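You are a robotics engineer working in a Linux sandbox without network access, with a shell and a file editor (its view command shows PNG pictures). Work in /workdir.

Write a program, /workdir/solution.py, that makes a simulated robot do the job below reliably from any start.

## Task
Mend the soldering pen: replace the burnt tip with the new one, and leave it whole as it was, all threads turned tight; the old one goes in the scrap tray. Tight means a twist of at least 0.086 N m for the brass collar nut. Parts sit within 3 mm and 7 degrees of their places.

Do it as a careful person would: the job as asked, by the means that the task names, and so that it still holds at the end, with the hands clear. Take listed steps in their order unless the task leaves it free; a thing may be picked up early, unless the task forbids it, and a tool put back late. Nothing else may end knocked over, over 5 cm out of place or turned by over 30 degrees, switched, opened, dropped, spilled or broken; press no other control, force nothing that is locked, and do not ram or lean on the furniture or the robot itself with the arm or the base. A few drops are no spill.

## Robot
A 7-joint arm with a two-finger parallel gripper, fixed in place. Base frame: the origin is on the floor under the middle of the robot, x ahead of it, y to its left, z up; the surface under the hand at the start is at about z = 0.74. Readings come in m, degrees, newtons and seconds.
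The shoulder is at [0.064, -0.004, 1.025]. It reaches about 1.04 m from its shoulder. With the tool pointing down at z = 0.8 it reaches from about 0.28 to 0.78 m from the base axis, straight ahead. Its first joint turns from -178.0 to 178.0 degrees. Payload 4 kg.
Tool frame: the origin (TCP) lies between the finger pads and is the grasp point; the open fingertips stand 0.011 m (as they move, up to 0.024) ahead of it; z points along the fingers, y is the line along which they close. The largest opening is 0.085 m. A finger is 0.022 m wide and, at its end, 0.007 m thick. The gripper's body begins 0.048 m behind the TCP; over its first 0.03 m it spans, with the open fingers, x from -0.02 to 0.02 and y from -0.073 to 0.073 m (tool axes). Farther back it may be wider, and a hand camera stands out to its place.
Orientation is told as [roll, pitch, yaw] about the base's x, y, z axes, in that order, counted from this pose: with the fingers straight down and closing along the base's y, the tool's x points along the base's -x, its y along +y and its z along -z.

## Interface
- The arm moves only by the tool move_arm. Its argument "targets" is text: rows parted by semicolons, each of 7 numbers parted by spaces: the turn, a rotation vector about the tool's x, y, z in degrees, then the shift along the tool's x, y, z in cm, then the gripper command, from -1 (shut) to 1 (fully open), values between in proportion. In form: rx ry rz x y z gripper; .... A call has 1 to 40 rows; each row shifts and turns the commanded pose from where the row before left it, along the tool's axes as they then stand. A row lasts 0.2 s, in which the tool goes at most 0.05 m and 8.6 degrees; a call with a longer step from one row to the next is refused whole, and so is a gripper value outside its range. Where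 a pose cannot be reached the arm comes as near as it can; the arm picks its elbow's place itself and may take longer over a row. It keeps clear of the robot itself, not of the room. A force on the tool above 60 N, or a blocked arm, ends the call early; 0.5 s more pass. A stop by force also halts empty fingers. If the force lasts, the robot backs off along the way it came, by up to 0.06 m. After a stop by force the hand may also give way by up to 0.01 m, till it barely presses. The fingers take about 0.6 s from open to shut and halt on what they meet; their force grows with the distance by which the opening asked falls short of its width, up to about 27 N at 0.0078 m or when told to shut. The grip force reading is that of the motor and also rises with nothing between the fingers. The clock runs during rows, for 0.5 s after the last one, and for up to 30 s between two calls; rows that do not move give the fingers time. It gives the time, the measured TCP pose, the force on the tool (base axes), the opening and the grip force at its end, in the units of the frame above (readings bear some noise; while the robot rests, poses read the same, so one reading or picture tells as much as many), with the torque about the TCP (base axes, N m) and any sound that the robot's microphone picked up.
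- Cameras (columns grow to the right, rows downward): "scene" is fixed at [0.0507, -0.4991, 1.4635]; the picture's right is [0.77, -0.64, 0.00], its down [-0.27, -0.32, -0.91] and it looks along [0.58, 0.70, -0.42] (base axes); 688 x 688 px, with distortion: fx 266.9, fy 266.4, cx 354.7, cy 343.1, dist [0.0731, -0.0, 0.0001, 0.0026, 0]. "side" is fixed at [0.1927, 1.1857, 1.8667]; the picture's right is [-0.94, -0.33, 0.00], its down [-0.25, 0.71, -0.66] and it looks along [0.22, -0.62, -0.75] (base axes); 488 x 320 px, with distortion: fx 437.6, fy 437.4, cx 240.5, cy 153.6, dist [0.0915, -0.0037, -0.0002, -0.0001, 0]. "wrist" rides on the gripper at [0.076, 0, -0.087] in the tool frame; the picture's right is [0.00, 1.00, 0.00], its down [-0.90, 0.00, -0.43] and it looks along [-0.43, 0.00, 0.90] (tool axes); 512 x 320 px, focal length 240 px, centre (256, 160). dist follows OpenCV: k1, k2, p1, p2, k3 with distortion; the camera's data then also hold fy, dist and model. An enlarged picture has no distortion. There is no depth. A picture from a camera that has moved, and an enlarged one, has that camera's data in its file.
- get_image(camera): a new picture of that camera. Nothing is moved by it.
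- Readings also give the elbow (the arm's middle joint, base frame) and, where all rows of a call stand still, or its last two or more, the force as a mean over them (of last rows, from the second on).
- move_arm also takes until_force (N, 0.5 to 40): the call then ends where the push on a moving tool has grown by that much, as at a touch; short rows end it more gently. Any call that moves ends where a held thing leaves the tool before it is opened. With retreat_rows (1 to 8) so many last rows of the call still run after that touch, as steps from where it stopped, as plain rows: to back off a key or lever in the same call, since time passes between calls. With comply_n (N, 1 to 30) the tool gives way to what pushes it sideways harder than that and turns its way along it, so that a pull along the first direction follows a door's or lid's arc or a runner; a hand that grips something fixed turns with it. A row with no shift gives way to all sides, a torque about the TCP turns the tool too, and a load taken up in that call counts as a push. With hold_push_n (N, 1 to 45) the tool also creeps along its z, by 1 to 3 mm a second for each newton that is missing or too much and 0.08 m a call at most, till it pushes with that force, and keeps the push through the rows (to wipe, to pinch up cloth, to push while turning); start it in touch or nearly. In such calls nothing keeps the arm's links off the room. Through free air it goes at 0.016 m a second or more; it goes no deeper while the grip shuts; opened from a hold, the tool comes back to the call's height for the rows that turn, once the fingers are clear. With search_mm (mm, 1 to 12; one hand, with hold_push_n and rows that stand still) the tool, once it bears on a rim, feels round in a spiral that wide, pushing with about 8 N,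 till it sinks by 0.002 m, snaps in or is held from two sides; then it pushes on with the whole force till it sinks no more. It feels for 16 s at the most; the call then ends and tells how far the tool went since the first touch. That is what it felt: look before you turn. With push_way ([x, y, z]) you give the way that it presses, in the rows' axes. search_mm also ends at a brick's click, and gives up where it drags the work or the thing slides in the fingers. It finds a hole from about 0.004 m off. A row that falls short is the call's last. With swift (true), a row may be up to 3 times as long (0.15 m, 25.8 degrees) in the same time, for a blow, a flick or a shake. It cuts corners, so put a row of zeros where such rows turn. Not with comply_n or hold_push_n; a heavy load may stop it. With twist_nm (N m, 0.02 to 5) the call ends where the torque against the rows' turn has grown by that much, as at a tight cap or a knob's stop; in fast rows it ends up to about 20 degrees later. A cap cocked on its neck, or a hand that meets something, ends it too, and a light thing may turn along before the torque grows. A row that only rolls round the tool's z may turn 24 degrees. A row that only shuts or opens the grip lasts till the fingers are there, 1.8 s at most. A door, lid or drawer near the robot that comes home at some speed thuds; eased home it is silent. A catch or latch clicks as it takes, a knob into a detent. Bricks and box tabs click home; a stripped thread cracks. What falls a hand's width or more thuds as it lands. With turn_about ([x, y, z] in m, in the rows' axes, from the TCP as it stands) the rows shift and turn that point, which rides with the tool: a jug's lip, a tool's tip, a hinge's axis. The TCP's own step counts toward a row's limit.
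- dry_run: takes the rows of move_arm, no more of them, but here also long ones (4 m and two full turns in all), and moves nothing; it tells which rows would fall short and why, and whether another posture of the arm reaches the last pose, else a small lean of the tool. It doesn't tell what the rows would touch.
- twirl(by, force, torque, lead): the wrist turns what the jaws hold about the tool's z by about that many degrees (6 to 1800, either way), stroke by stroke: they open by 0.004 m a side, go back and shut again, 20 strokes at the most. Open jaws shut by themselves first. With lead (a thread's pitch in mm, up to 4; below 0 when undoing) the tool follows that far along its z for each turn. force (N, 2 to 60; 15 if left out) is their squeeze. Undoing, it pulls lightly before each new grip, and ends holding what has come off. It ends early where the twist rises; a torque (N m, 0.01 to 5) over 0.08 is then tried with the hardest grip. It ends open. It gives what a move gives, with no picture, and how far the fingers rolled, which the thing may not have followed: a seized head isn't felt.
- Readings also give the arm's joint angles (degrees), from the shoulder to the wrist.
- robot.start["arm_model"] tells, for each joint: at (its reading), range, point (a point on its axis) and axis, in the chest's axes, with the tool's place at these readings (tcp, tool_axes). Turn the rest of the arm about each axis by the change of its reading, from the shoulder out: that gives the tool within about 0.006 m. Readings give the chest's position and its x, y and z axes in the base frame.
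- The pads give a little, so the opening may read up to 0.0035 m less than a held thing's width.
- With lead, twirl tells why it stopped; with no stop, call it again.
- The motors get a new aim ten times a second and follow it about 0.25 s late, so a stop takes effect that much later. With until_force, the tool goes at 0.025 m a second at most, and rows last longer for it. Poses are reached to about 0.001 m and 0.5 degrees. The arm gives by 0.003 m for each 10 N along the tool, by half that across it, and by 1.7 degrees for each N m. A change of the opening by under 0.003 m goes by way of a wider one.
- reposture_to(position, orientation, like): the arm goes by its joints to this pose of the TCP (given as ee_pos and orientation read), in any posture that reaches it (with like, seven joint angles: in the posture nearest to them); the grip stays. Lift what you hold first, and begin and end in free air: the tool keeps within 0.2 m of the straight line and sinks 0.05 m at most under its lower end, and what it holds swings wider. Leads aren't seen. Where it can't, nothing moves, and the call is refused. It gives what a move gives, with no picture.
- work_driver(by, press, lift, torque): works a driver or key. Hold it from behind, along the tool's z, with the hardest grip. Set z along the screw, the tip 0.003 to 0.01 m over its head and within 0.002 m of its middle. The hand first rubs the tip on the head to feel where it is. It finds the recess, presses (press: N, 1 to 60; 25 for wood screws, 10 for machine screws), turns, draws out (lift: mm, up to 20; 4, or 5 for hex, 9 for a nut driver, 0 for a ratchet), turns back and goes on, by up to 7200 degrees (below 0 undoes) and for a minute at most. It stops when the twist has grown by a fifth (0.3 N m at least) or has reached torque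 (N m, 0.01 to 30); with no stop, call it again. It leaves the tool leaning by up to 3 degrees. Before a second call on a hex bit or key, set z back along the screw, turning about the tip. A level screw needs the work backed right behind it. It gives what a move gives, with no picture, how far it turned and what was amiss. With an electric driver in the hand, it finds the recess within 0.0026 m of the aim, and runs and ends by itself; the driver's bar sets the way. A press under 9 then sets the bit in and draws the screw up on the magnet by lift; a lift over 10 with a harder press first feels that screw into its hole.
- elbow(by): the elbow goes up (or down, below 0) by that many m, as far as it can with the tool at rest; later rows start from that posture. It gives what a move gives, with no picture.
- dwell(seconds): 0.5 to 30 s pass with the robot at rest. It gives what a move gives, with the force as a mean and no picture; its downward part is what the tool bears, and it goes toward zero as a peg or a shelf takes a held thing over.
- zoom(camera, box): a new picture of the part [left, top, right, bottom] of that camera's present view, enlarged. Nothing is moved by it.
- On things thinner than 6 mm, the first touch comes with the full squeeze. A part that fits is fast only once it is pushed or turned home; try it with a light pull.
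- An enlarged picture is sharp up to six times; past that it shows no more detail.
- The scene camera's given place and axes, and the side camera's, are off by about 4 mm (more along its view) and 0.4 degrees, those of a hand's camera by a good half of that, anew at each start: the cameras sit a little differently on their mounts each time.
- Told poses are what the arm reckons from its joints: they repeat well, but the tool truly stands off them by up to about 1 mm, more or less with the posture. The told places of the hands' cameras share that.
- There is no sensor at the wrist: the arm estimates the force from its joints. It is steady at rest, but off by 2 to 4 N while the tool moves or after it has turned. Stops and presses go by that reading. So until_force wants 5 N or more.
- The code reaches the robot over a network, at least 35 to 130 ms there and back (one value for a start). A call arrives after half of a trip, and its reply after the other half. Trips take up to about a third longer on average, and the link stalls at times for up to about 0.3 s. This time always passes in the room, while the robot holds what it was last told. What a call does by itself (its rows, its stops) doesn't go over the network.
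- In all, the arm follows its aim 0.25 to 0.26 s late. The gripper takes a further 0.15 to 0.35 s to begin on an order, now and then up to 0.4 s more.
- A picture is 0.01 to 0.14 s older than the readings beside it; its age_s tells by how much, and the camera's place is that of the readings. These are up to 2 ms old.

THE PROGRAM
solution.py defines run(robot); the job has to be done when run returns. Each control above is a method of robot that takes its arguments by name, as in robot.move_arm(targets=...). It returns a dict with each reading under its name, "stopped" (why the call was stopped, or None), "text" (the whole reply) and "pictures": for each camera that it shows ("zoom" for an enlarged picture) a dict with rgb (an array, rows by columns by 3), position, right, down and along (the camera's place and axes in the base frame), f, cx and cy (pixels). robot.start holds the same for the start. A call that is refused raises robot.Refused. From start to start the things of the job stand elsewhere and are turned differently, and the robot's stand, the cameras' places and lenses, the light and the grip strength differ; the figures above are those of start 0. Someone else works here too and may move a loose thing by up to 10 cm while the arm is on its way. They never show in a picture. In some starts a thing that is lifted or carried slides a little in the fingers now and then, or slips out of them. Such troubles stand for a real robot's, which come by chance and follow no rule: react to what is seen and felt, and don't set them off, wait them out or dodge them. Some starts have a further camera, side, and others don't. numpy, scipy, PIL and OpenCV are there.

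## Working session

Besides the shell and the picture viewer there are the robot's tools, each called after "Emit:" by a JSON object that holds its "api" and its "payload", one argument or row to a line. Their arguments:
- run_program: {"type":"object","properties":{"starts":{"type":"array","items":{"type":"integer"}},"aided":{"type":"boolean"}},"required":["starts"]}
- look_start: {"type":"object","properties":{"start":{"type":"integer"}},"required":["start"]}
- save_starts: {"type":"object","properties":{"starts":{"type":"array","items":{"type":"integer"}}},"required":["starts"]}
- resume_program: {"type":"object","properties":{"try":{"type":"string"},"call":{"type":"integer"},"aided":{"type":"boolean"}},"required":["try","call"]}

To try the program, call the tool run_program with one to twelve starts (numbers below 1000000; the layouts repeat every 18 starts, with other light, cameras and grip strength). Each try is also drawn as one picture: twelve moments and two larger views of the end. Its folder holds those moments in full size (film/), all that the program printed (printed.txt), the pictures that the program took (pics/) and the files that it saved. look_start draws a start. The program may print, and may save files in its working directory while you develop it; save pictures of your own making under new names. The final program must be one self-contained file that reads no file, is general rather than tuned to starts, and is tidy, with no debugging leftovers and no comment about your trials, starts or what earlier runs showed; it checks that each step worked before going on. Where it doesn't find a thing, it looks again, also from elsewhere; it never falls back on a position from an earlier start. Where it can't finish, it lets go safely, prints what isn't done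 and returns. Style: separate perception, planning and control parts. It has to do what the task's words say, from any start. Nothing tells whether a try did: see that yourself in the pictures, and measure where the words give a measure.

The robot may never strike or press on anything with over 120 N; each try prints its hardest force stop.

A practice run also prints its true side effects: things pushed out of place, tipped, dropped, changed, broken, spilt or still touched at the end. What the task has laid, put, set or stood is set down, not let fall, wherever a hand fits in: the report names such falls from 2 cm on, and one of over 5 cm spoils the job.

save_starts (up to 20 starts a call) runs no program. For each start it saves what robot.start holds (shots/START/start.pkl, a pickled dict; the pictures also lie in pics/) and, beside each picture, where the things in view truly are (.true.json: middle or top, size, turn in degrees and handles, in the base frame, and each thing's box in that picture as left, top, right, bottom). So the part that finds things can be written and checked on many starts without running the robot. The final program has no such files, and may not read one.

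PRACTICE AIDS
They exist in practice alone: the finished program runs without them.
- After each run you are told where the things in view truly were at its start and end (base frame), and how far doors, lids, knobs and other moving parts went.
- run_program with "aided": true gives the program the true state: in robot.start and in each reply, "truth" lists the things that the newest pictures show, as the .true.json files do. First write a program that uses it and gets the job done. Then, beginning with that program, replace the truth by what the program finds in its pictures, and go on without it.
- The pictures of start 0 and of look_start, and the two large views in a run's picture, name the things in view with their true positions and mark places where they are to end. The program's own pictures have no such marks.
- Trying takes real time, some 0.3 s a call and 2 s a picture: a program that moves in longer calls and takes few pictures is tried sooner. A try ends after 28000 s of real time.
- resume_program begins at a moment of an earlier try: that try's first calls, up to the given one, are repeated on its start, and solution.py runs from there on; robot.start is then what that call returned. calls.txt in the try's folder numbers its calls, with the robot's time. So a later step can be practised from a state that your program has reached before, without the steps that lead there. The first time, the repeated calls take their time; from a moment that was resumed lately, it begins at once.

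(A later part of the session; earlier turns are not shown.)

```bash
cd /workdir && cat build.sh && wc -l src/*.py && cat src/a_head.py src/b_per.py
```

```text
#!/bin/sh
cd /workdir
cat src/a_head.py src/b_per.py src/c_plan.py src/d_ctl.py src/e_job.py > per.py
if [ "$1" = final ]; then cp per.py solution.py; else cat per.py src/z_dev.py $1 > solution.py; fi
python3 -c "import per" && python3 -m py_compile solution.py && wc -l solution.py
   83 src/a_head.py
  403 src/b_per.py
  108 src/c_plan.py
  154 src/d_ctl.py
  638 src/e_job.py
   54 src/z_dev.py
 1440 total
"""Replace the burnt tip of a soldering pen that stands upright in a clamp.

The collar nut is undone, the barrel is lifted off with the nut hanging on its
flange and stood on the bench, the burnt tip goes into the scrap tray, the new
tip onto the heater pin, the barrel back over it, and the nut is turned tight.

Lengths are in metres and angles in degrees unless a name or comment says otherwise.
"""
import copy
from collections import namedtuple
from contextlib import suppress

import cv2
import numpy as np
from scipy.spatial.transform import Rotation

# ----------------------------------------------------------------------------
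# The robot and the equipment
# ----------------------------------------------------------------------------

UP = np.array([0.0, 0.0, 1.0])
TOOL_DOWN = np.diag([-1.0, 1.0, -1.0])
CAMERA_PLACE = np.array([0.0758, 0.0, -0.0866])     # in the tool frame
CAMERA_AXES = np.array([[0, 1, 0], [-0.9027, 0, -0.4303], [-0.4303, 0, 0.9027]]).T
FULL_OPENING = 0.085
WORK_OPENING = 0.034
FULL_SQUEEZE = 0.0078           # shortfall of the opening that gives the hardest grip
FINGER_LENGTH = 0.0235          # from the TCP to the ends of nearly shut fingers
FINGER_WIDTH = 0.022
BENCH_HEIGHT = 0.74             # nominal; measured again on the pen

# Turned parts from their foot upward, in mm: (radius, height, edges), where the
# edges to look for are "o", the rim at this height, and "|", the flank above it.
HANDLE = [(11.4, -45.0, "o"), (8.6, -34.0, ""), (7.5, -33.6, "o"), (7.5, -24.2, "")]
NUT = [(11.1, 0.0, "o"), (10.7, 10.5, ""), (10.75, 12.9, "o")]
BARREL = [(5.7, 0.0, "|"), (5.6, 49.0, ""), (5.45, 51.3, "o"), (3.17, 51.35, "o")]
BARREL_MOUTH = BARREL[1:]
TIP = [(4.0, 0.0, "o|"), (4.0, 24.1, "o"), (2.8, 25.2, "o|"), (2.75, 32.9, "o|"), (0.72, 45.1, "o")]
TIP_POINT = [(2.8, 25.2, ""), *TIP[-2:]]
TIP_SIDE = [TIP[0], (4.0, 24.1, "|"), (2.8, 25.2, "|"), (2.75, 32.9, "|"), (0.72, 45.1, "")]

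# Heights on the pen count from the seat, the step on which the tip stands.
SEAT_OVER_BENCH = 0.160
NUT_FOOT = -0.031
BARREL_FOOT = -0.024
PIN_TOP = 0.019
TIP_LENGTH, TIP_WIDTH, TIP_NECK = 0.045, 0.008, 0.030
BARREL_LENGTH, BARREL_WIDTH = 0.051, 0.0103
BARREL_DIP = 6.0                # of a lying barrel, whose foot the nut props up
NUT_SAG = 0.007                 # how far the nut hangs below a lifted barrel's foot
NUT_WIDTH = 0.0206
PITCH = 0.001
THREAD_LENGTH = 0.006
TIGHT_TORQUE = 0.086            # N m
SLIP_LEVER = 0.01               # twist at which the pads slip round the nut, per newton of squeeze

REST_SIZE, REST_TOP, TIP_PEG, PEG_HEIGHT = (0.19, 0.056), 0.010, 0.070, 0.012
TRAY_SIZE, TRAY_FLOOR, TRAY_RIM = (0.13, 0.10), 0.004, 0.018


def unit(vector):
    vector = np.asarray(vector, float)
    return vector / np.linalg.norm(vector, axis=-1, keepdims=True)


def level(angle):
    """The horizontal unit vector with this heading."""
    return np.array([np.cos(np.radians(angle)), np.sin(np.radians(angle)), 0.0])


def heading(vector):
    return np.degrees(np.arctan2(vector[1], vector[0]))


def at_height(point, z):
    return np.array([point[0], point[1], z])


def apart(first, second):
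    """Distance in the ground plan."""
    return np.linalg.norm(np.asarray(first)[..., :2] - np.asarray(second)[..., :2], axis=-1)


# ----------------------------------------------------------------------------
# Perception
# ----------------------------------------------------------------------------

Outline = namedtuple("Outline", "pixels normals visible")
Board = namedtuple("Board", "centre angle score")
Lying = namedtuple("Lying", "foot waist angle dip score")  # foot and waist, the spot to grip, as ground points
MOUNT_SPREAD = (0.003, 0.003, 0.006, 0.003, 0.003, 0.003)   # m and rad, in the camera's axes


class View:
    """A picture of the hand camera, with the camera's and the tool's pose."""

    def __init__(self, picture):
        self.rgb = np.asarray(picture["rgb"], np.float32)
        self.tone = cv2.GaussianBlur(np.sqrt(self.rgb + 8), (0, 0), 1.0)
        self.eye = np.array(picture["position"], float)
        axes = np.transpose([picture[name] for name in ("right", "down", "along")])
        self.axes = Rotation.from_matrix(axes).as_matrix()
        self.focal = picture["f"]
        self.centre = np.array([picture["cx"], picture["cy"]]) - 0.5
        self.tool_axes = self.axes @ CAMERA_AXES.T
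        self.tcp = self.eye - self.tool_axes @ CAMERA_PLACE
        self.gradients = {}

    def corrected(self, mount_error):
        """This view with the camera shifted (3 values) and turned (3, rad) in its own axes."""
        view = copy.copy(self)
        view.eye = self.eye + self.axes @ mount_error[:3]
        view.axes = self.axes @ Rotation.from_rotvec(mount_error[3:6]).as_matrix()
        return view

    def project(self, points):
        local = (np.asarray(points) - self.eye) @ self.axes
        return self.centre + self.focal * local[..., :2] / np.maximum(local[..., 2:], 1e-3)

    def outline(self, points, tangents, visible=True):
        pixels = self.project(points)
        along = unit(self.project(points + 1e-4 * tangents) - pixels)
        inside = ((pixels > 3) & (pixels < np.array(self.rgb.shape[1::-1]) - 4)).all(1)
        return Outline(pixels, along[:, ::-1] * [-1, 1], inside & visible)

    def edge_strength(self, pixels, normals, blur):
        """How clearly (0 to 1) an edge runs across each normal."""
        if blur not in self.gradients:
            tone = cv2.GaussianBlur(self.tone, (0, 0), blur)
            self.gradients[blur] = [cv2.Sobel(tone, -1, *way, scale=1 / 8) for way in ((1, 0), (0, 1))]
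        gx, gy = (sample(gradient, pixels) for gradient in self.gradients[blur])
        nx, ny = normals[:, :1], normals[:, 1:]
        across = np.linalg.norm(gx * nx + gy * ny, axis=-1)
        along = np.linalg.norm(gx * ny - gy * nx, axis=-1)
        return np.tanh(np.maximum(across - 1.5 * along, 0) / 0.25)

    def edge_offsets(self, pixels, normals, reach):
        """Distance along each normal to the best edge within reach, and its weight."""
        steps = np.arange(-reach - 1, reach + 1.1, 0.5)
        line = sample(self.tone, pixels[:, None] + steps[:, None] * normals[:, None], cv2.BORDER_REPLICATE)
        slope = np.linalg.norm(line[:, 2:] - line[:, :-2], axis=-1)
        before, crest, after, steps = slope[:, :-2], slope[:, 1:-1], slope[:, 2:], steps[2:-2]
        merit = ((crest >= before) & (crest > after)) * np.sqrt(crest) * np.exp(-0.5 * (steps / reach) ** 2)
        best = np.arange(len(merit)), merit.argmax(1)
        before, crest, after = before[best], crest[best], after[best]
        refinement = np.clip((before - after) / np.minimum(before - 2 * crest + after, -1e-6), -1, 1)
        return steps[best[1]] + refinement / 4, (merit[best] > 0) * ramp(crest, 0.08, 0.4)


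def sample(image, pixels, border=cv2.BORDER_CONSTANT):
    grid = pixels.reshape(len(pixels), -1, 2).astype(np.float32)
    values = cv2.remap(image, grid, None, cv2.INTER_LINEAR, borderMode=border)
    return values.reshape(*pixels.shape[:-1], *image.shape[2:])


def peak(grid, score):
    return grid[np.unravel_index(score.argmax(), score.shape)]


def ramp(value, zero, one):
    return np.clip((value - zero) / (one - zero), 0, 1)


def profile_edges(profile, eye):
    """Edge points and tangents of a turned part about z, seen from eye = (x, 0, z)."""
    points, tangents = [], []
    for (radius, height, edges), above in zip(profile, profile[1:] + [None]):
        if "o" in edges:
            angle = np.linspace(0, 2 * np.pi, int(8 * radius) + 10, endpoint=False)
            points.append(np.c_[radius * np.cos(angle), radius * np.sin(angle), height + 0 * angle])
            tangents.append(np.c_[-np.sin(angle), np.cos(angle), 0 * angle])
        if "|" in edges:
            taper = (above[0] - radius) / (above[1] - height)
            cos = np.clip((radius + taper * (eye[2] - height)) / eye[0], -0.99, 0.99)
            share = np.linspace(0.08, 0.92, int((above[1] - height) / 1.6) + 2)[:, None]
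            for sin in np.sqrt(1 - cos ** 2) * np.array([-1, 1]):
                low, high = (np.array([r * cos, r * sin, z]) for r, z in ((radius, height), above[:2]))
                points.append(low + share * (high - low))
                tangents.append(unit(high - low) + 0 * share)
    return np.vstack(points), np.vstack(tangents)


def turned_outline(view, parts, origin, axis=UP, screens=()):
    """Outline of coaxial parts, each (profile, height over origin); screens only hide them."""
    height = (view.eye - origin) @ axis
    front = view.eye - origin - height * axis
    frame = np.array([unit(front), np.cross(axis, unit(front)), axis])
    eye = 1000 * np.array([np.linalg.norm(front), 0, height])
    edges = [profile_edges(profile, eye - 1000 * lift * UP) for profile, lift in parts]
    points = np.vstack([edge[0] + 1000 * lift * UP for edge, (_, lift) in zip(edges, parts)])
    tangents = np.vstack([edge[1] for edge in edges])
    sight = points[:, None] + unit(eye - points)[:, None] * np.arange(0.7, 60, 0.7)[:, None]
    off_axis = np.hypot(sight[..., 0], sight[..., 1])
    visible = np.ones(len(points), bool)
    for profile, lift in (*parts, *screens):
        radii, heights, _ = zip(*profile)
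        solid = np.interp(sight[..., 2] - 1000 * lift, heights, radii, left=0, right=0)
        visible &= (off_axis > solid - 0.05).all(1)
    return view.outline(origin + points @ frame / 1000, tangents @ frame, visible)


def pads_outline(view):
    """Outline of the plates behind the finger pads, at the working opening."""
    inner, outer, back, front = 0.0187, 0.0238, -0.0141, 0.0199
    lengthwise = [(y, z, 0, 1) for y in (inner, outer) for z in np.linspace(back, front, 16)[1:-1]]
    crosswise = [(y, z, 1, 0) for z in (back, front) for y in np.linspace(inner, outer, 12)[2:-2]]
    rows = np.array([(0.011, side * y, z, 0, dy, dz) for y, z, dy, dz in lengthwise + crosswise for side in (-1, 1)])
    return view.outline(view.tcp + rows[:, :3] @ view.tool_axes.T, rows[:, 3:] @ view.tool_axes.T)


def match(view, outline, blur=0.5):
    """How well (0 to 1) the picture bears out an outline."""
    pixels, normals, visible = outline
    return view.edge_strength(pixels[visible], normals[visible], blur).mean() if visible.sum() > 20 else 0.0


def best_shift(view, outline, reach):
    """The shift within reach (pixels) that lays an outline on the picture's edges."""
    pixels, normals, visible = outline
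    if not visible.any():
        return np.zeros(2)
    steps = np.arange(-reach, reach + 1, 2.0)
    shifts = np.stack(np.meshgrid(steps, steps), -1).reshape(-1, 2)
    return shifts[view.edge_strength(pixels[visible] + shifts[:, None], normals[visible], 1.3).mean(1).argmax()]


def fit_outline(views, model, guess, spread, search=0):
    """Fit the values of model(view, values) to the edges; returns them and the worst view's match.

    spread is how far each value may plausibly be from its guess; search is the
    reach, in pixels, of a coarse search that comes first.
    """
    guess, spread = np.array(guess, float), np.array(spread, float)
    values = guess.copy()
    for reach in [None] * bool(search) + [5, 4, 3, 2.5, 2.5]:
        rows, errors = [np.eye(len(values))], [(guess - values) / spread]
        for view in views:
            pixels, normals, visible = outline = model(view, values)
            if reach is None:
                offsets, weights = normals @ best_shift(view, outline, search), 1.0
            else:
                offsets, weights = view.edge_offsets(pixels, normals, reach)
                weights = weights / np.hypot(1, 2 * offsets / reach)
            weights = 0.2 * weights * visible
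            slopes = [100 * ((model(view, values + step).pixels - pixels) * normals).sum(1)
                      for step in np.diag(spread / 100)]
            rows.append(weights[:, None] * np.transpose(slopes))
            errors.append(weights * offsets)
        values += spread * np.linalg.lstsq(np.vstack(rows), np.concatenate(errors), rcond=None)[0]
    return values, min(match(view, model(view, values)) for view in views)


def best_fit(fits):
    return max(fits, key=lambda fit: fit[1])


def whole_pen(nut_rise=0.0):
    return [(HANDLE, 0.0), (NUT, NUT_FOOT + nut_rise), (BARREL, BARREL_FOOT), (TIP, 0.0)]


def calibrate_on_pads(view):
    """The camera's mounting error from an uncorrected view of the fingers, and the match."""
    def model(view, values):
        return pads_outline(view.corrected(values))

    guesses = [(0, 0, along, 0, 0, 0) for along in np.arange(-0.015, 0.016, 0.003)]
    return best_fit(fit_outline([view], model, guess, MOUNT_SPREAD, search=44) for guess in guesses)


def calibrate_on_pen(pads_view, pen_views, mount_error, seat):
    """A better mounting error and the pen's seat from uncorrected views all round it, and the match."""
    def model(view, values):
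        if view is pads_view:
            return pads_outline(view.corrected(values))
        return turned_outline(view.corrected(values), whole_pen(), values[6:])

    values, quality = fit_outline([pads_view, *pen_views], model, [*mount_error, *seat],
                                  [*MOUNT_SPREAD, 0.01, 0.01, 0.01], search=44)
    return values[:6], values[6:], quality


def locate_upright(view, parts, guess, search, screens=()):
    """Where upright parts stand, at the height of the guess and within search of it; and the match."""
    def model(view, xy):
        return turned_outline(view, parts, at_height(xy, guess[2]), screens=screens)

    reach = search * view.focal / np.linalg.norm(view.eye - guess)
    xy, quality = fit_outline([view], model, guess[:2], [0.02, 0.02], reach)
    return at_height(xy, guess[2]), quality


def flank_pattern(cell):
    """A filter that answers to the flanks of a lying tip with no more edges beside them or past its ends."""
    radii, heights, _ = zip(*TIP)
    rows, columns = round(0.028 / cell), round(0.0054 / cell)
    along, across = 1000 * cell * np.mgrid[-rows:rows + 1, -columns:columns + 1]
    beyond = abs(across) - np.interp(along + heights[-1] / 2, heights, radii, left=-9, right=-9)
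    flanks, beside = np.exp(-0.5 * (beyond / 0.2) ** 2), (beyond > 0.6) + 2.0 * (abs(along) > heights[-1] / 2)
    return flanks / flanks.sum() - beside / beside.sum()


def streaks(view, grid, angle):
    """How clearly (0 to 1) an edge runs along this heading at each point of a small grid."""
    return view.edge_strength(view.project(grid), view.outline(grid.mean((0, 1))[None], level(angle)).normals, 0.5)


def locate_lying_tip(view, guess):
    """How a tip lies that has its middle within half its length of this ground point."""
    def model(view, values):
        return turned_outline(view, [(TIP_SIDE, -TIP_LENGTH / 2)], at_height(values, middle[2]), level(values[2]))

    def best_at(angle):
        grid = ground_grid(middle, 1.05 * TIP_LENGTH, cell, angle)
        score = cv2.filter2D(streaks(view, grid, angle), -1, pattern) * (apart(grid, middle) < TIP_LENGTH / 2)
        return score.max(), *peak(grid, score)[:2], angle

    middle, cell = guess + TIP_WIDTH / 2 * UP, 0.0003
    pattern = flank_pattern(cell)
    score, *rough = max(map(best_at, range(0, 360, 3)))
    guesses = [rough + aside * level(rough[2] + 90) for aside in (-0.0012, 0, 0.0012)]
    (*xy, angle), quality = best_fit(fit_outline([view], model, values, (0.003, 0.003, 3)) for values in guesses)
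    foot = at_height(xy, guess[2]) - TIP_LENGTH / 2 * level(angle)
    return Lying(foot, foot + TIP_LENGTH / 3 * level(angle), angle, 0.0, (score + quality) / 2)


def locate_lying_barrel(view, guess):
    """How the barrel lies near this ground point; it shows as a band of streaks that leads away from the brass nut."""
    def band(angle):
        axis = nut.centre + along[:, None, None] * (level(angle) - np.radians(BARREL_DIP) * UP)
        grid = axis + np.linspace(-0.7, 0.7, 41)[:, None] * BARREL_WIDTH * level(angle + 90)
        clearness = streaks(view, grid, angle).mean(1)
        near_nut = clearness[along < 0.034].mean()
        return near_nut, along[np.cumsum(clearness - near_nut / 2).argmax()], angle

    nut = find_board(view, Colours(view).yellow, (0.016, 0.022), guess + NUT_WIDTH / 2 * UP)
    along, collar = np.arange(0.008, 0.054, 0.001), at_height(nut.centre, guess[2])
    clearness, mouth, angle = max(map(band, range(360)))
    return Lying(collar + (mouth - BARREL_LENGTH) * level(angle), collar + FINGER_WIDTH * level(angle),
                 angle, BARREL_DIP, nut.score * ramp(clearness, 0, 0.2))


def looks_burnt(view, foot, axis):
    """Whether the tip with this foot and axis is black rather than bright."""
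    body = foot + np.linspace(0.1, 0.77, 16)[:, None] * TIP_LENGTH * axis
    return sample(view.rgb, view.project(body)).mean() < 0.39 * np.percentile(view.rgb, 90)


def scan_height(view, model, heights):
    """Fits (height, match) of model(view, (height, x, y)), from the likeliest of these heights."""
    rough = np.array([match(view, model(view, (height, 0, 0)), blur=1.3) for height in heights])
    peaks = [index for index in np.argsort(-rough) if rough[index] == rough[max(index - 4, 0):index + 5].max()]
    fits = [fit_outline([view], model, (heights[index], 0, 0), (0.003, 0.0003, 0.0003)) for index in peaks[:4]]
    return [(values[0], quality) for values, quality in fits]


def measure_nut_rise(view, seat):
    """How far the nut stands above its tight place, and the match."""
    def model(view, values):
        parts = whole_pen(values[0])
        return turned_outline(view, parts[:2], seat + [*values[1:], 0], screens=parts[2:])

    return max(scan_height(view, model, np.arange(-0.001, 0.012, 0.0005)), key=lambda fit: fit[1])


def measure_hang(view, top, expected):
    """How far the foot of a held part is ahead of the TCP, going by the outline of its top; and the match.

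    Reflections on the part's body can look like its top, so of two like fits the upper one counts.
    """
    def model(view, values):
        foot = view.tcp + view.tool_axes @ [*values[1:], values[0]]
        return turned_outline(view, [(top, 0.0)], foot, -view.tool_axes[:, 2])

    fits = scan_height(view, model, expected + np.arange(-0.008, 0.036, 0.0005))
    return max(fits, key=lambda fit: fit[1] - 8 * fit[0])


class Colours:
    """Soft masks of the materials in a wide view, judged against the white of the bench."""

    def __init__(self, view):
        pixels = view.rgb[::4, ::4].reshape(-1, 3) + 1
        pale = pixels[pixels.min(1) >= min(0.7, np.median(pixels.min(1) / pixels.max(1))) * pixels.max(1)]
        white = np.median(pale[pale.sum(1) >= np.percentile(pale.sum(1), 60)], axis=0)
        relative = cv2.GaussianBlur(view.rgb + 1, (0, 0), 0.7) / white
        light = relative.mean(2)
        green, blue = relative[..., 1] / relative[..., 0], relative[..., 2] / relative[..., 0]
        slope = np.hypot(cv2.Sobel(light, -1, 1, 0), cv2.Sobel(light, -1, 0, 1)) / 8
        self.red = ramp(green, 0.66, 0.56) * ramp(blue, 0.75, 0.62)
        self.yellow = ramp(blue, 0.52, 0.38) * ramp(green, 0.52, 0.62)
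        self.wood = ramp(blue, 0.3, 0.4) * ramp(blue, 0.8, 0.68) * ramp(green, 0.58, 0.66)
        self.dark = ramp(light, 0.62, 0.48) * ramp(blue, 0.65, 0.8)
        self.bench = ((abs(blue - 1) < 0.12) & (light > 0.62) & (slope < 0.035)).astype(np.float32)


def ground_grid(centre, half, cell, angle=0.0):
    """A square grid of points at the height of centre; its first index runs along the heading angle."""
    steps = np.arange(-half, half + cell / 2, cell)
    return centre + steps[:, None, None] * level(angle) + steps[None, :, None] * level(angle + 90)


def pen_likeness(view, grid):
    """For each bench point, how much the view shows a slim yellow handle on a dark clamp there."""
    colours = Colours(view)
    across = np.cross(UP, unit((view.eye - grid) * [1, 1, 0] + 1e-9))

    def mean(mask, offsets):
        return np.mean([sample(mask, view.project(grid + offset)) for offset in offsets], axis=0)

    heights = [z * UP for z in (0.05, 0.06, 0.07, 0.08, 0.09, 0.125)]
    handle = mean(colours.yellow, [z + side * across for z in heights for side in (-0.005, 0.005)])
    beside = mean(colours.yellow, [z + side * across for z in heights for side in (-0.02, 0.02)])
    clamp = mean(colours.dark, [0.028 * level(angle) for angle in range(0, 360, 30)])
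    around = mean(colours.dark, [0.07 * level(angle) for angle in range(0, 360, 30)])
    return np.maximum(handle - beside, 0) * np.maximum(clamp - around, 0)


def find_pen(view, near):
    """The likeliest seat of a pen within 0.6 m of a point, or None."""
    grid = ground_grid(at_height(near, BENCH_HEIGHT), 0.6, 0.004)
    likeness = pen_likeness(view, grid)
    if likeness.max() < 0.15:
        return None
    return peak(grid, likeness) + SEAT_OVER_BENCH * UP


def find_board(view, mask, size, near):
    """The rectangle of this size, at the height of near, that best fills a mask and ends with it."""
    def best_at(centre, half, cell, angle):
        grid = ground_grid(centre, half, cell, angle)
        plan = sample(mask, view.project(grid))
        inner = [2 * round(length / cell / 2 - 0.5) + 1 for length in size[::-1]]
        outer = [count + 2 * round(0.012 / cell) for count in inner]
        within, total = (cv2.boxFilter(plan, -1, tuple(box), normalize=False, borderType=cv2.BORDER_REPLICATE)
                         for box in (inner, outer))
        score = within / np.prod(inner) - 1.5 * (total - within) / (np.prod(outer) - np.prod(inner))
        return Board(peak(grid, score), angle, score.max())

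    rough = max((best_at(near, 0.45, 0.004, angle) for angle in range(0, 180, 6)), key=lambda board: board.score)
    return max((best_at(rough.centre, 0.14, 0.001, rough.angle + turn) for turn in range(-5, 6)),
               key=lambda board: board.score)


def covers(board, size, points):
    """Whether a board of this size lies under these points."""
    along, across = (abs((points - board.centre) @ level(board.angle + turn)) for turn in (0, 90))
    return (along < size[0] / 2) & (across < size[1] / 2)


def find_tray(view, bench):
    tray = find_board(view, Colours(view).red, TRAY_SIZE, at_height(view.tcp, bench + TRAY_RIM))
    return tray if tray.score > 0.65 else None


def find_rest(view, bench):
    rest = find_board(view, Colours(view).wood, REST_SIZE, at_height(view.tcp, bench + REST_TOP))
    return rest if rest.score > 0.65 else None


def free_room(view, grid):
    """For each point of a bench grid, the distance to the nearest spot that is not bare bench."""
    bare = np.pad(sample(Colours(view).bench, view.project(grid)) > 0.5, 1)
    return cv2.distanceTransform(bare.astype(np.uint8), cv2.DIST_L2, 5)[1:-1, 1:-1] * apart(grid[0, 0], grid[0, 1])


def find_changes(before, after, grid, clear):
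    """The few points of a bench grid, among its clear ones, at which two views from one place differ most."""
    old, new = (sample(view.tone, view.project(grid), cv2.BORDER_REPLICATE) for view in (before, after))
    new *= np.median(before.tone / after.tone, axis=(0, 1))
    change = np.maximum(new - cv2.dilate(old, None), cv2.erode(old, None) - new).max(-1)
    spot = cv2.GaussianBlur(ramp(change, 0.2, 1.0) * clear, (0, 0), 4)
    spot -= cv2.GaussianBlur(spot, (0, 0), 12)
    peaks = (spot == cv2.dilate(spot, np.ones((21, 21)))) & (spot > 0.025)
    return grid[peaks][np.argsort(-spot[peaks])[:8]]


def burnt_tip_in_tray(view, bench):
    """Whether a view from above the tray shows a black thing as large as a tip on its floor."""
    tray = find_tray(view, bench)
    if tray is None:
        return False
    floor = ground_grid(at_height(tray.centre, bench + TRAY_FLOOR), TRAY_SIZE[0] / 2, 0.001, tray.angle)
    black = covers(tray, TRAY_SIZE, floor) & (sample(Colours(view).dark, view.project(floor)) > 0.2)
    return 80 < black.sum() < 600
```

```bash
cd /workdir && cat src/c_plan.py src/d_ctl.py
```

```text
# ----------------------------------------------------------------------------
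# Planning
# ----------------------------------------------------------------------------

def tool_axes(yaw, lean=0.0):
    """Fingers down, the camera facing the heading yaw, the hand leaning to the camera's side."""
    return Rotation.from_euler("yz", [-lean, yaw], degrees=True).as_matrix() @ TOOL_DOWN


def home_yaw(point):
    """The yaw that leaves the wrist most of its range for clockwise turns over a point."""
    return heading(point) - 38


class Reach:
    """Where the arm can hold the tool pointing down."""

    NEAREST = 0.36              # to the shoulder's axis; any nearer, and the upper arm swings over it

    def __init__(self, start):
        joints = np.array(start["arm_model"]["point"])
        self.shoulder = start["chest position"] + at_height(joints[0], joints[1, 2])
        self.length = np.linalg.norm(joints[3] - joints[1]) + np.linalg.norm(joints[5] - joints[3]) - 0.002
        self.hand = np.linalg.norm(start["arm_model"]["tcp"] - joints[5])

    def ceiling(self, points):
        rise = np.sqrt(np.maximum(self.length ** 2 - apart(points, self.shoulder) ** 2, 0))
        return self.shoulder[2] + rise - self.hand

    def drawn_in(self, point):
        """The point, moved level along its bearing until it is in easy reach."""
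        farthest = np.sqrt((self.length - 0.02) ** 2 - (point[2] + self.hand - self.shoulder[2]) ** 2)
        radius = np.clip(apart(point, self.shoulder), self.NEAREST, farthest)
        return at_height(self.shoulder + radius * level(heading(point - self.shoulder)), point[2])

    def toward_front(self, point):
        """The point drawn in, then swung farther and farther round the shoulder until it is straight ahead."""
        offset = self.drawn_in(point) - self.shoulder
        for share in (0, 0.25, 0.5, 1):
            yield self.shoulder + Rotation.from_euler("z", -share * heading(offset), degrees=True).apply(offset)

    def working_posture(self, point):
        """Rough joint angles for the hand over a point, with the elbow up and every joint far from its ends."""
        return [heading(point - self.shoulder), 15, 0, 80, 0, 85, 140]

    def crossing(self, start, goal, height):
        """Points from over start to over goal, no lower than this height as far as the arm reaches."""
        points = np.linspace(start, goal, int(apart(start, goal) / 0.03) + 3)
        points[:, 2] = np.maximum(points[:, 2], np.minimum(height, self.ceiling(points)))
        return points


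def wrist_yaw(yaw, point):
    """This yaw, give or take whole turns, within the range that the wrist has over a point."""
    return heading(point) - (heading(point) - yaw) % 360


def hand_clearance(point, yaw, posts):
    """The least distance from a lowered hand to these upright things."""
    discs = [(point, 0.045), (point - 0.076 * level(yaw), 0.045),
             (point + 0.045 * level(yaw + 90), 0.025), (point - 0.045 * level(yaw + 90), 0.025)]
    return min(apart(centre, post) - radius for centre, radius in discs for post in posts)


def clear_yaw(point, posts):
    """The yaw nearest to home at which a lowered hand keeps clear of these upright things."""
    return max(home_yaw(point) - np.arange(0, 111, 5),
               key=lambda yaw: min(hand_clearance(point, yaw, posts), 0.05) + 1e-4 * yaw)


def yaw_across(point, angle, posts):
    """The clearer of the yaws at which the fingers close across a part lying with this heading."""
    yaws = np.clip(wrist_yaw(np.array([angle, angle + 180]), point), heading(point) - 345, heading(point) - 15)
    return max(yaws, key=lambda yaw: hand_clearance(point, yaw, posts))


def lookouts(centre, height):
    """Places from which to look for something: first over the centre, then round it."""
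    for radius, bearing in ((0, 0), (0.15, 90), (0.15, -90), (0.15, 180), (0.35, 90), (0.35, -90)):
        yield at_height(centre + radius * level(heading(centre) + bearing), height)


def choose_parking(grid, room, seat, reach, keep_clear):
    """A bare spot on the bench near the pen, on the robot's side of it; or None."""
    from_pen = apart(grid, seat)
    allowed = ((room > 0.03) & (from_pen > 0.1) & ((grid - seat) @ level(home_yaw(seat)) < 0)
               & (reach.ceiling(grid) > seat[2] + 0.12) & (apart(grid, reach.shoulder) > reach.NEAREST))
    merit = np.minimum(room, 0.06) - 0.2 * from_pen
    for point in keep_clear:
        merit += 0.5 * np.minimum(apart(grid, point), 0.12)
    if not allowed.any():
        return None
    return grid[allowed][merit[allowed].argmax()]


def choose_swing(grid, room, reach, posts):
    """A bare spot and a yaw at which the hand can lean far both ways without meeting these posts; or None."""
    usable = (room > 0.035) & (reach.ceiling(grid) > grid[..., 2] + 0.28)
    spots, roominess, choices = grid[usable], np.minimum(room[usable], 0.06), []
    for yaw in heading(posts[0]) + np.r_[60:121:15, 240:301:15]:
        sweep = spots[:, None] + np.linspace(-0.16, 0.22, 20)[:, None] * level(yaw)
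        radius = apart(sweep, reach.shoulder)
        clearance = np.min([apart(sweep, post).min(1) for post in posts], axis=0)
        allowed = (clearance > 0.075) & (radius.min(1) > reach.NEAREST) & (radius.max(1) < reach.length - 0.05)
        merit = roominess + np.minimum(clearance, 0.1) - 0.2 * apart(spots, posts[0]) - 0.2 * radius.max(1)
        choices += [(merit[index], spots[index], yaw) for index in np.flatnonzero(allowed)]
    return max(choices, key=lambda choice: choice[0])[1:] if choices else None

# ----------------------------------------------------------------------------
# Control
# ----------------------------------------------------------------------------

class Setback(Exception):
    """A step did not work."""


class Slipped(Setback):
    """The held part is no longer in the fingers."""


class Stuck(Setback):
    """The held part resists being lifted."""


class Cramped(Setback):
    """The arm cannot follow a way from its present posture."""


class Arm:
    """Moves the tool by poses in the base frame and keeps track of the commanded pose."""

    def __init__(self, robot):
        self.robot, self.reading = robot, robot.start
        self.aim, self.aim_axes = self.position, self.axes
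        self.opening = FULL_OPENING

    @property
    def position(self):
        return np.array(self.reading["ee_pos"])

    @property
    def axes(self):
        return Rotation.from_euler("xyz", self.reading["orientation"], degrees=True).as_matrix() @ TOOL_DOWN

    @property
    def yaw(self):
        """The commanded yaw, with whole turns counted as the last joint stands."""
        rough = heading(self.aim) + self.reading["joint angles"][6] - 180
        return rough + (heading(self.aim_axes[:, 1]) + 90 - rough) % 360 - 180

    @property
    def width(self):
        return self.reading["grip_width"]

    @property
    def squeeze(self):
        return self.reading["grip_force"]

    def rows_to(self, position, axes, step, turn=8.0):
        """Rows of at most this step and turn from the aim to a pose, which becomes the aim."""
        shift = position - self.aim
        rotation = Rotation.from_matrix(self.aim_axes.T @ axes).as_rotvec(degrees=True)
        count = int(np.ceil(max(np.linalg.norm(shift) / step, np.linalg.norm(rotation) / turn, 1) - 1e-6))
        rows = []
        for index in range(count):
            frame = self.aim_axes @ Rotation.from_rotvec(rotation * index / count, degrees=True).as_matrix()
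            rows.append([*rotation / count, *100 * shift @ frame / count])
        self.aim, self.aim_axes = np.array(position), axes
        return rows

    def send(self, rows, touch=None):
        """Run rows; returns whether they ended early at a push of touch newtons."""
        limits = {"until_force": touch} if touch else {}
        grip = 2 * self.opening / FULL_OPENING - 1
        for first in range(0, len(rows), 40):
            targets = "; ".join(" ".join(f"{value:.4f}" for value in (*row, grip)) for row in rows[first:first + 40])
            try:
                self.reading = self.robot.move_arm(targets=targets, **limits)
                stopped = self.reading["stopped"] or next((key for key in self.reading if "out of reach" in key), None)
            except self.robot.Refused:
                stopped = "the call was refused"
            if stopped:
                self.aim, self.aim_axes = self.position, self.axes
                if "left the tool" in stopped:
                    raise Slipped("the part slipped out of the fingers")
                if touch and "force" in stopped:
                    return True
                cramped = "out of reach" in stopped or "robot's body" in stopped
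                raise (Cramped if cramped else Setback)(f"the arm did not get there ({stopped})")
        return False

    def move(self, position, axes=None, step=0.04, touch=None, trim=False):
        """Go straight to a pose; with trim, also take out most of the present tracking error."""
        axes = self.aim_axes if axes is None else axes
        if trim:
            self.aim = self.aim + 0.7 * (self.position - self.aim)
            error = Rotation.from_matrix(self.aim_axes.T @ self.axes).as_rotvec()
            self.aim_axes = self.aim_axes @ Rotation.from_rotvec(0.5 * error).as_matrix()
        return self.send(self.rows_to(position, axes, step), touch)

    def follow(self, poses, step):
        """Go through poses in one call; a pose given twice makes a sharp corner."""
        self.send([row for position, axes in poses for row in self.rows_to(position, axes, step)])

    def roll(self, angle, sink=0.0):
        """Turn clockwise (seen from above) about the tool's axis while sinking along it."""
        count = int(np.ceil(abs(angle) / 20))
        self.aim = self.aim + sink * self.aim_axes[:, 2]
        self.aim_axes = self.aim_axes @ Rotation.from_euler("z", angle, degrees=True).as_matrix()
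        self.send([[0, 0, angle / count, 0, 0, 100 * sink / count]] * count)

    def set_opening(self, opening):
        if opening != self.opening:
            self.opening = opening
            self.send([[0] * 6])

    def settle(self):
        self.reading = self.robot.dwell(seconds=0.5)

    def take_posture(self, position, yaw, joints):
        """Swing to a fingers-down pose, in the posture nearest to these joint angles; returns whether it can."""
        try:
            self.reading = self.robot.reposture_to(position=position.tolist(), orientation=[0.0, 0.0, float(yaw)],
                                                   like=[float(angle) for angle in joints])
        except self.robot.Refused:
            return False
        self.aim, self.aim_axes = self.position, self.axes
        return True

    def raise_elbow(self):
        """Undo the swing of the elbow that quick rolls of the wrist bring."""
        self.reading = self.robot.elbow(by=0.3)


class Eyes:
    """Takes pictures with the hand camera, corrected for the way it sits on its mount."""

    def __init__(self, robot, arm):
        self.robot, self.arm = robot, arm
        self.first = View(robot.start["pictures"]["wrist"])
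        self.mount_error = np.zeros(6)

    def uncorrected_wide(self):
        return View(self.robot.get_image(camera="wrist")["pictures"]["wrist"])

    def wide(self):
        return self.uncorrected_wide().corrected(self.mount_error)

    def uncorrected_close_up(self, point, size):
        """An enlarged view, size high at the distance of the point on which it is centred."""
        self.arm.settle()
        local = ((point - self.arm.position) @ self.arm.axes - CAMERA_PLACE) @ CAMERA_AXES - self.mount_error[:3]
        frame = np.array(self.first.rgb.shape[1::-1])
        half = frame / 2 * np.clip(self.first.focal * size / abs(local[2]) / frame[1], 1 / 6, 1)
        middle = np.clip(self.first.centre + self.first.focal * local[:2] / local[2], half, frame - half)
        box = [int(round(value)) for value in (*(middle - half), *(middle + half))]
        return View(self.robot.zoom(camera="wrist", box=box)["pictures"]["zoom"])

    def close_up(self, point, size):
        return self.uncorrected_close_up(point, size).corrected(self.mount_error)
```

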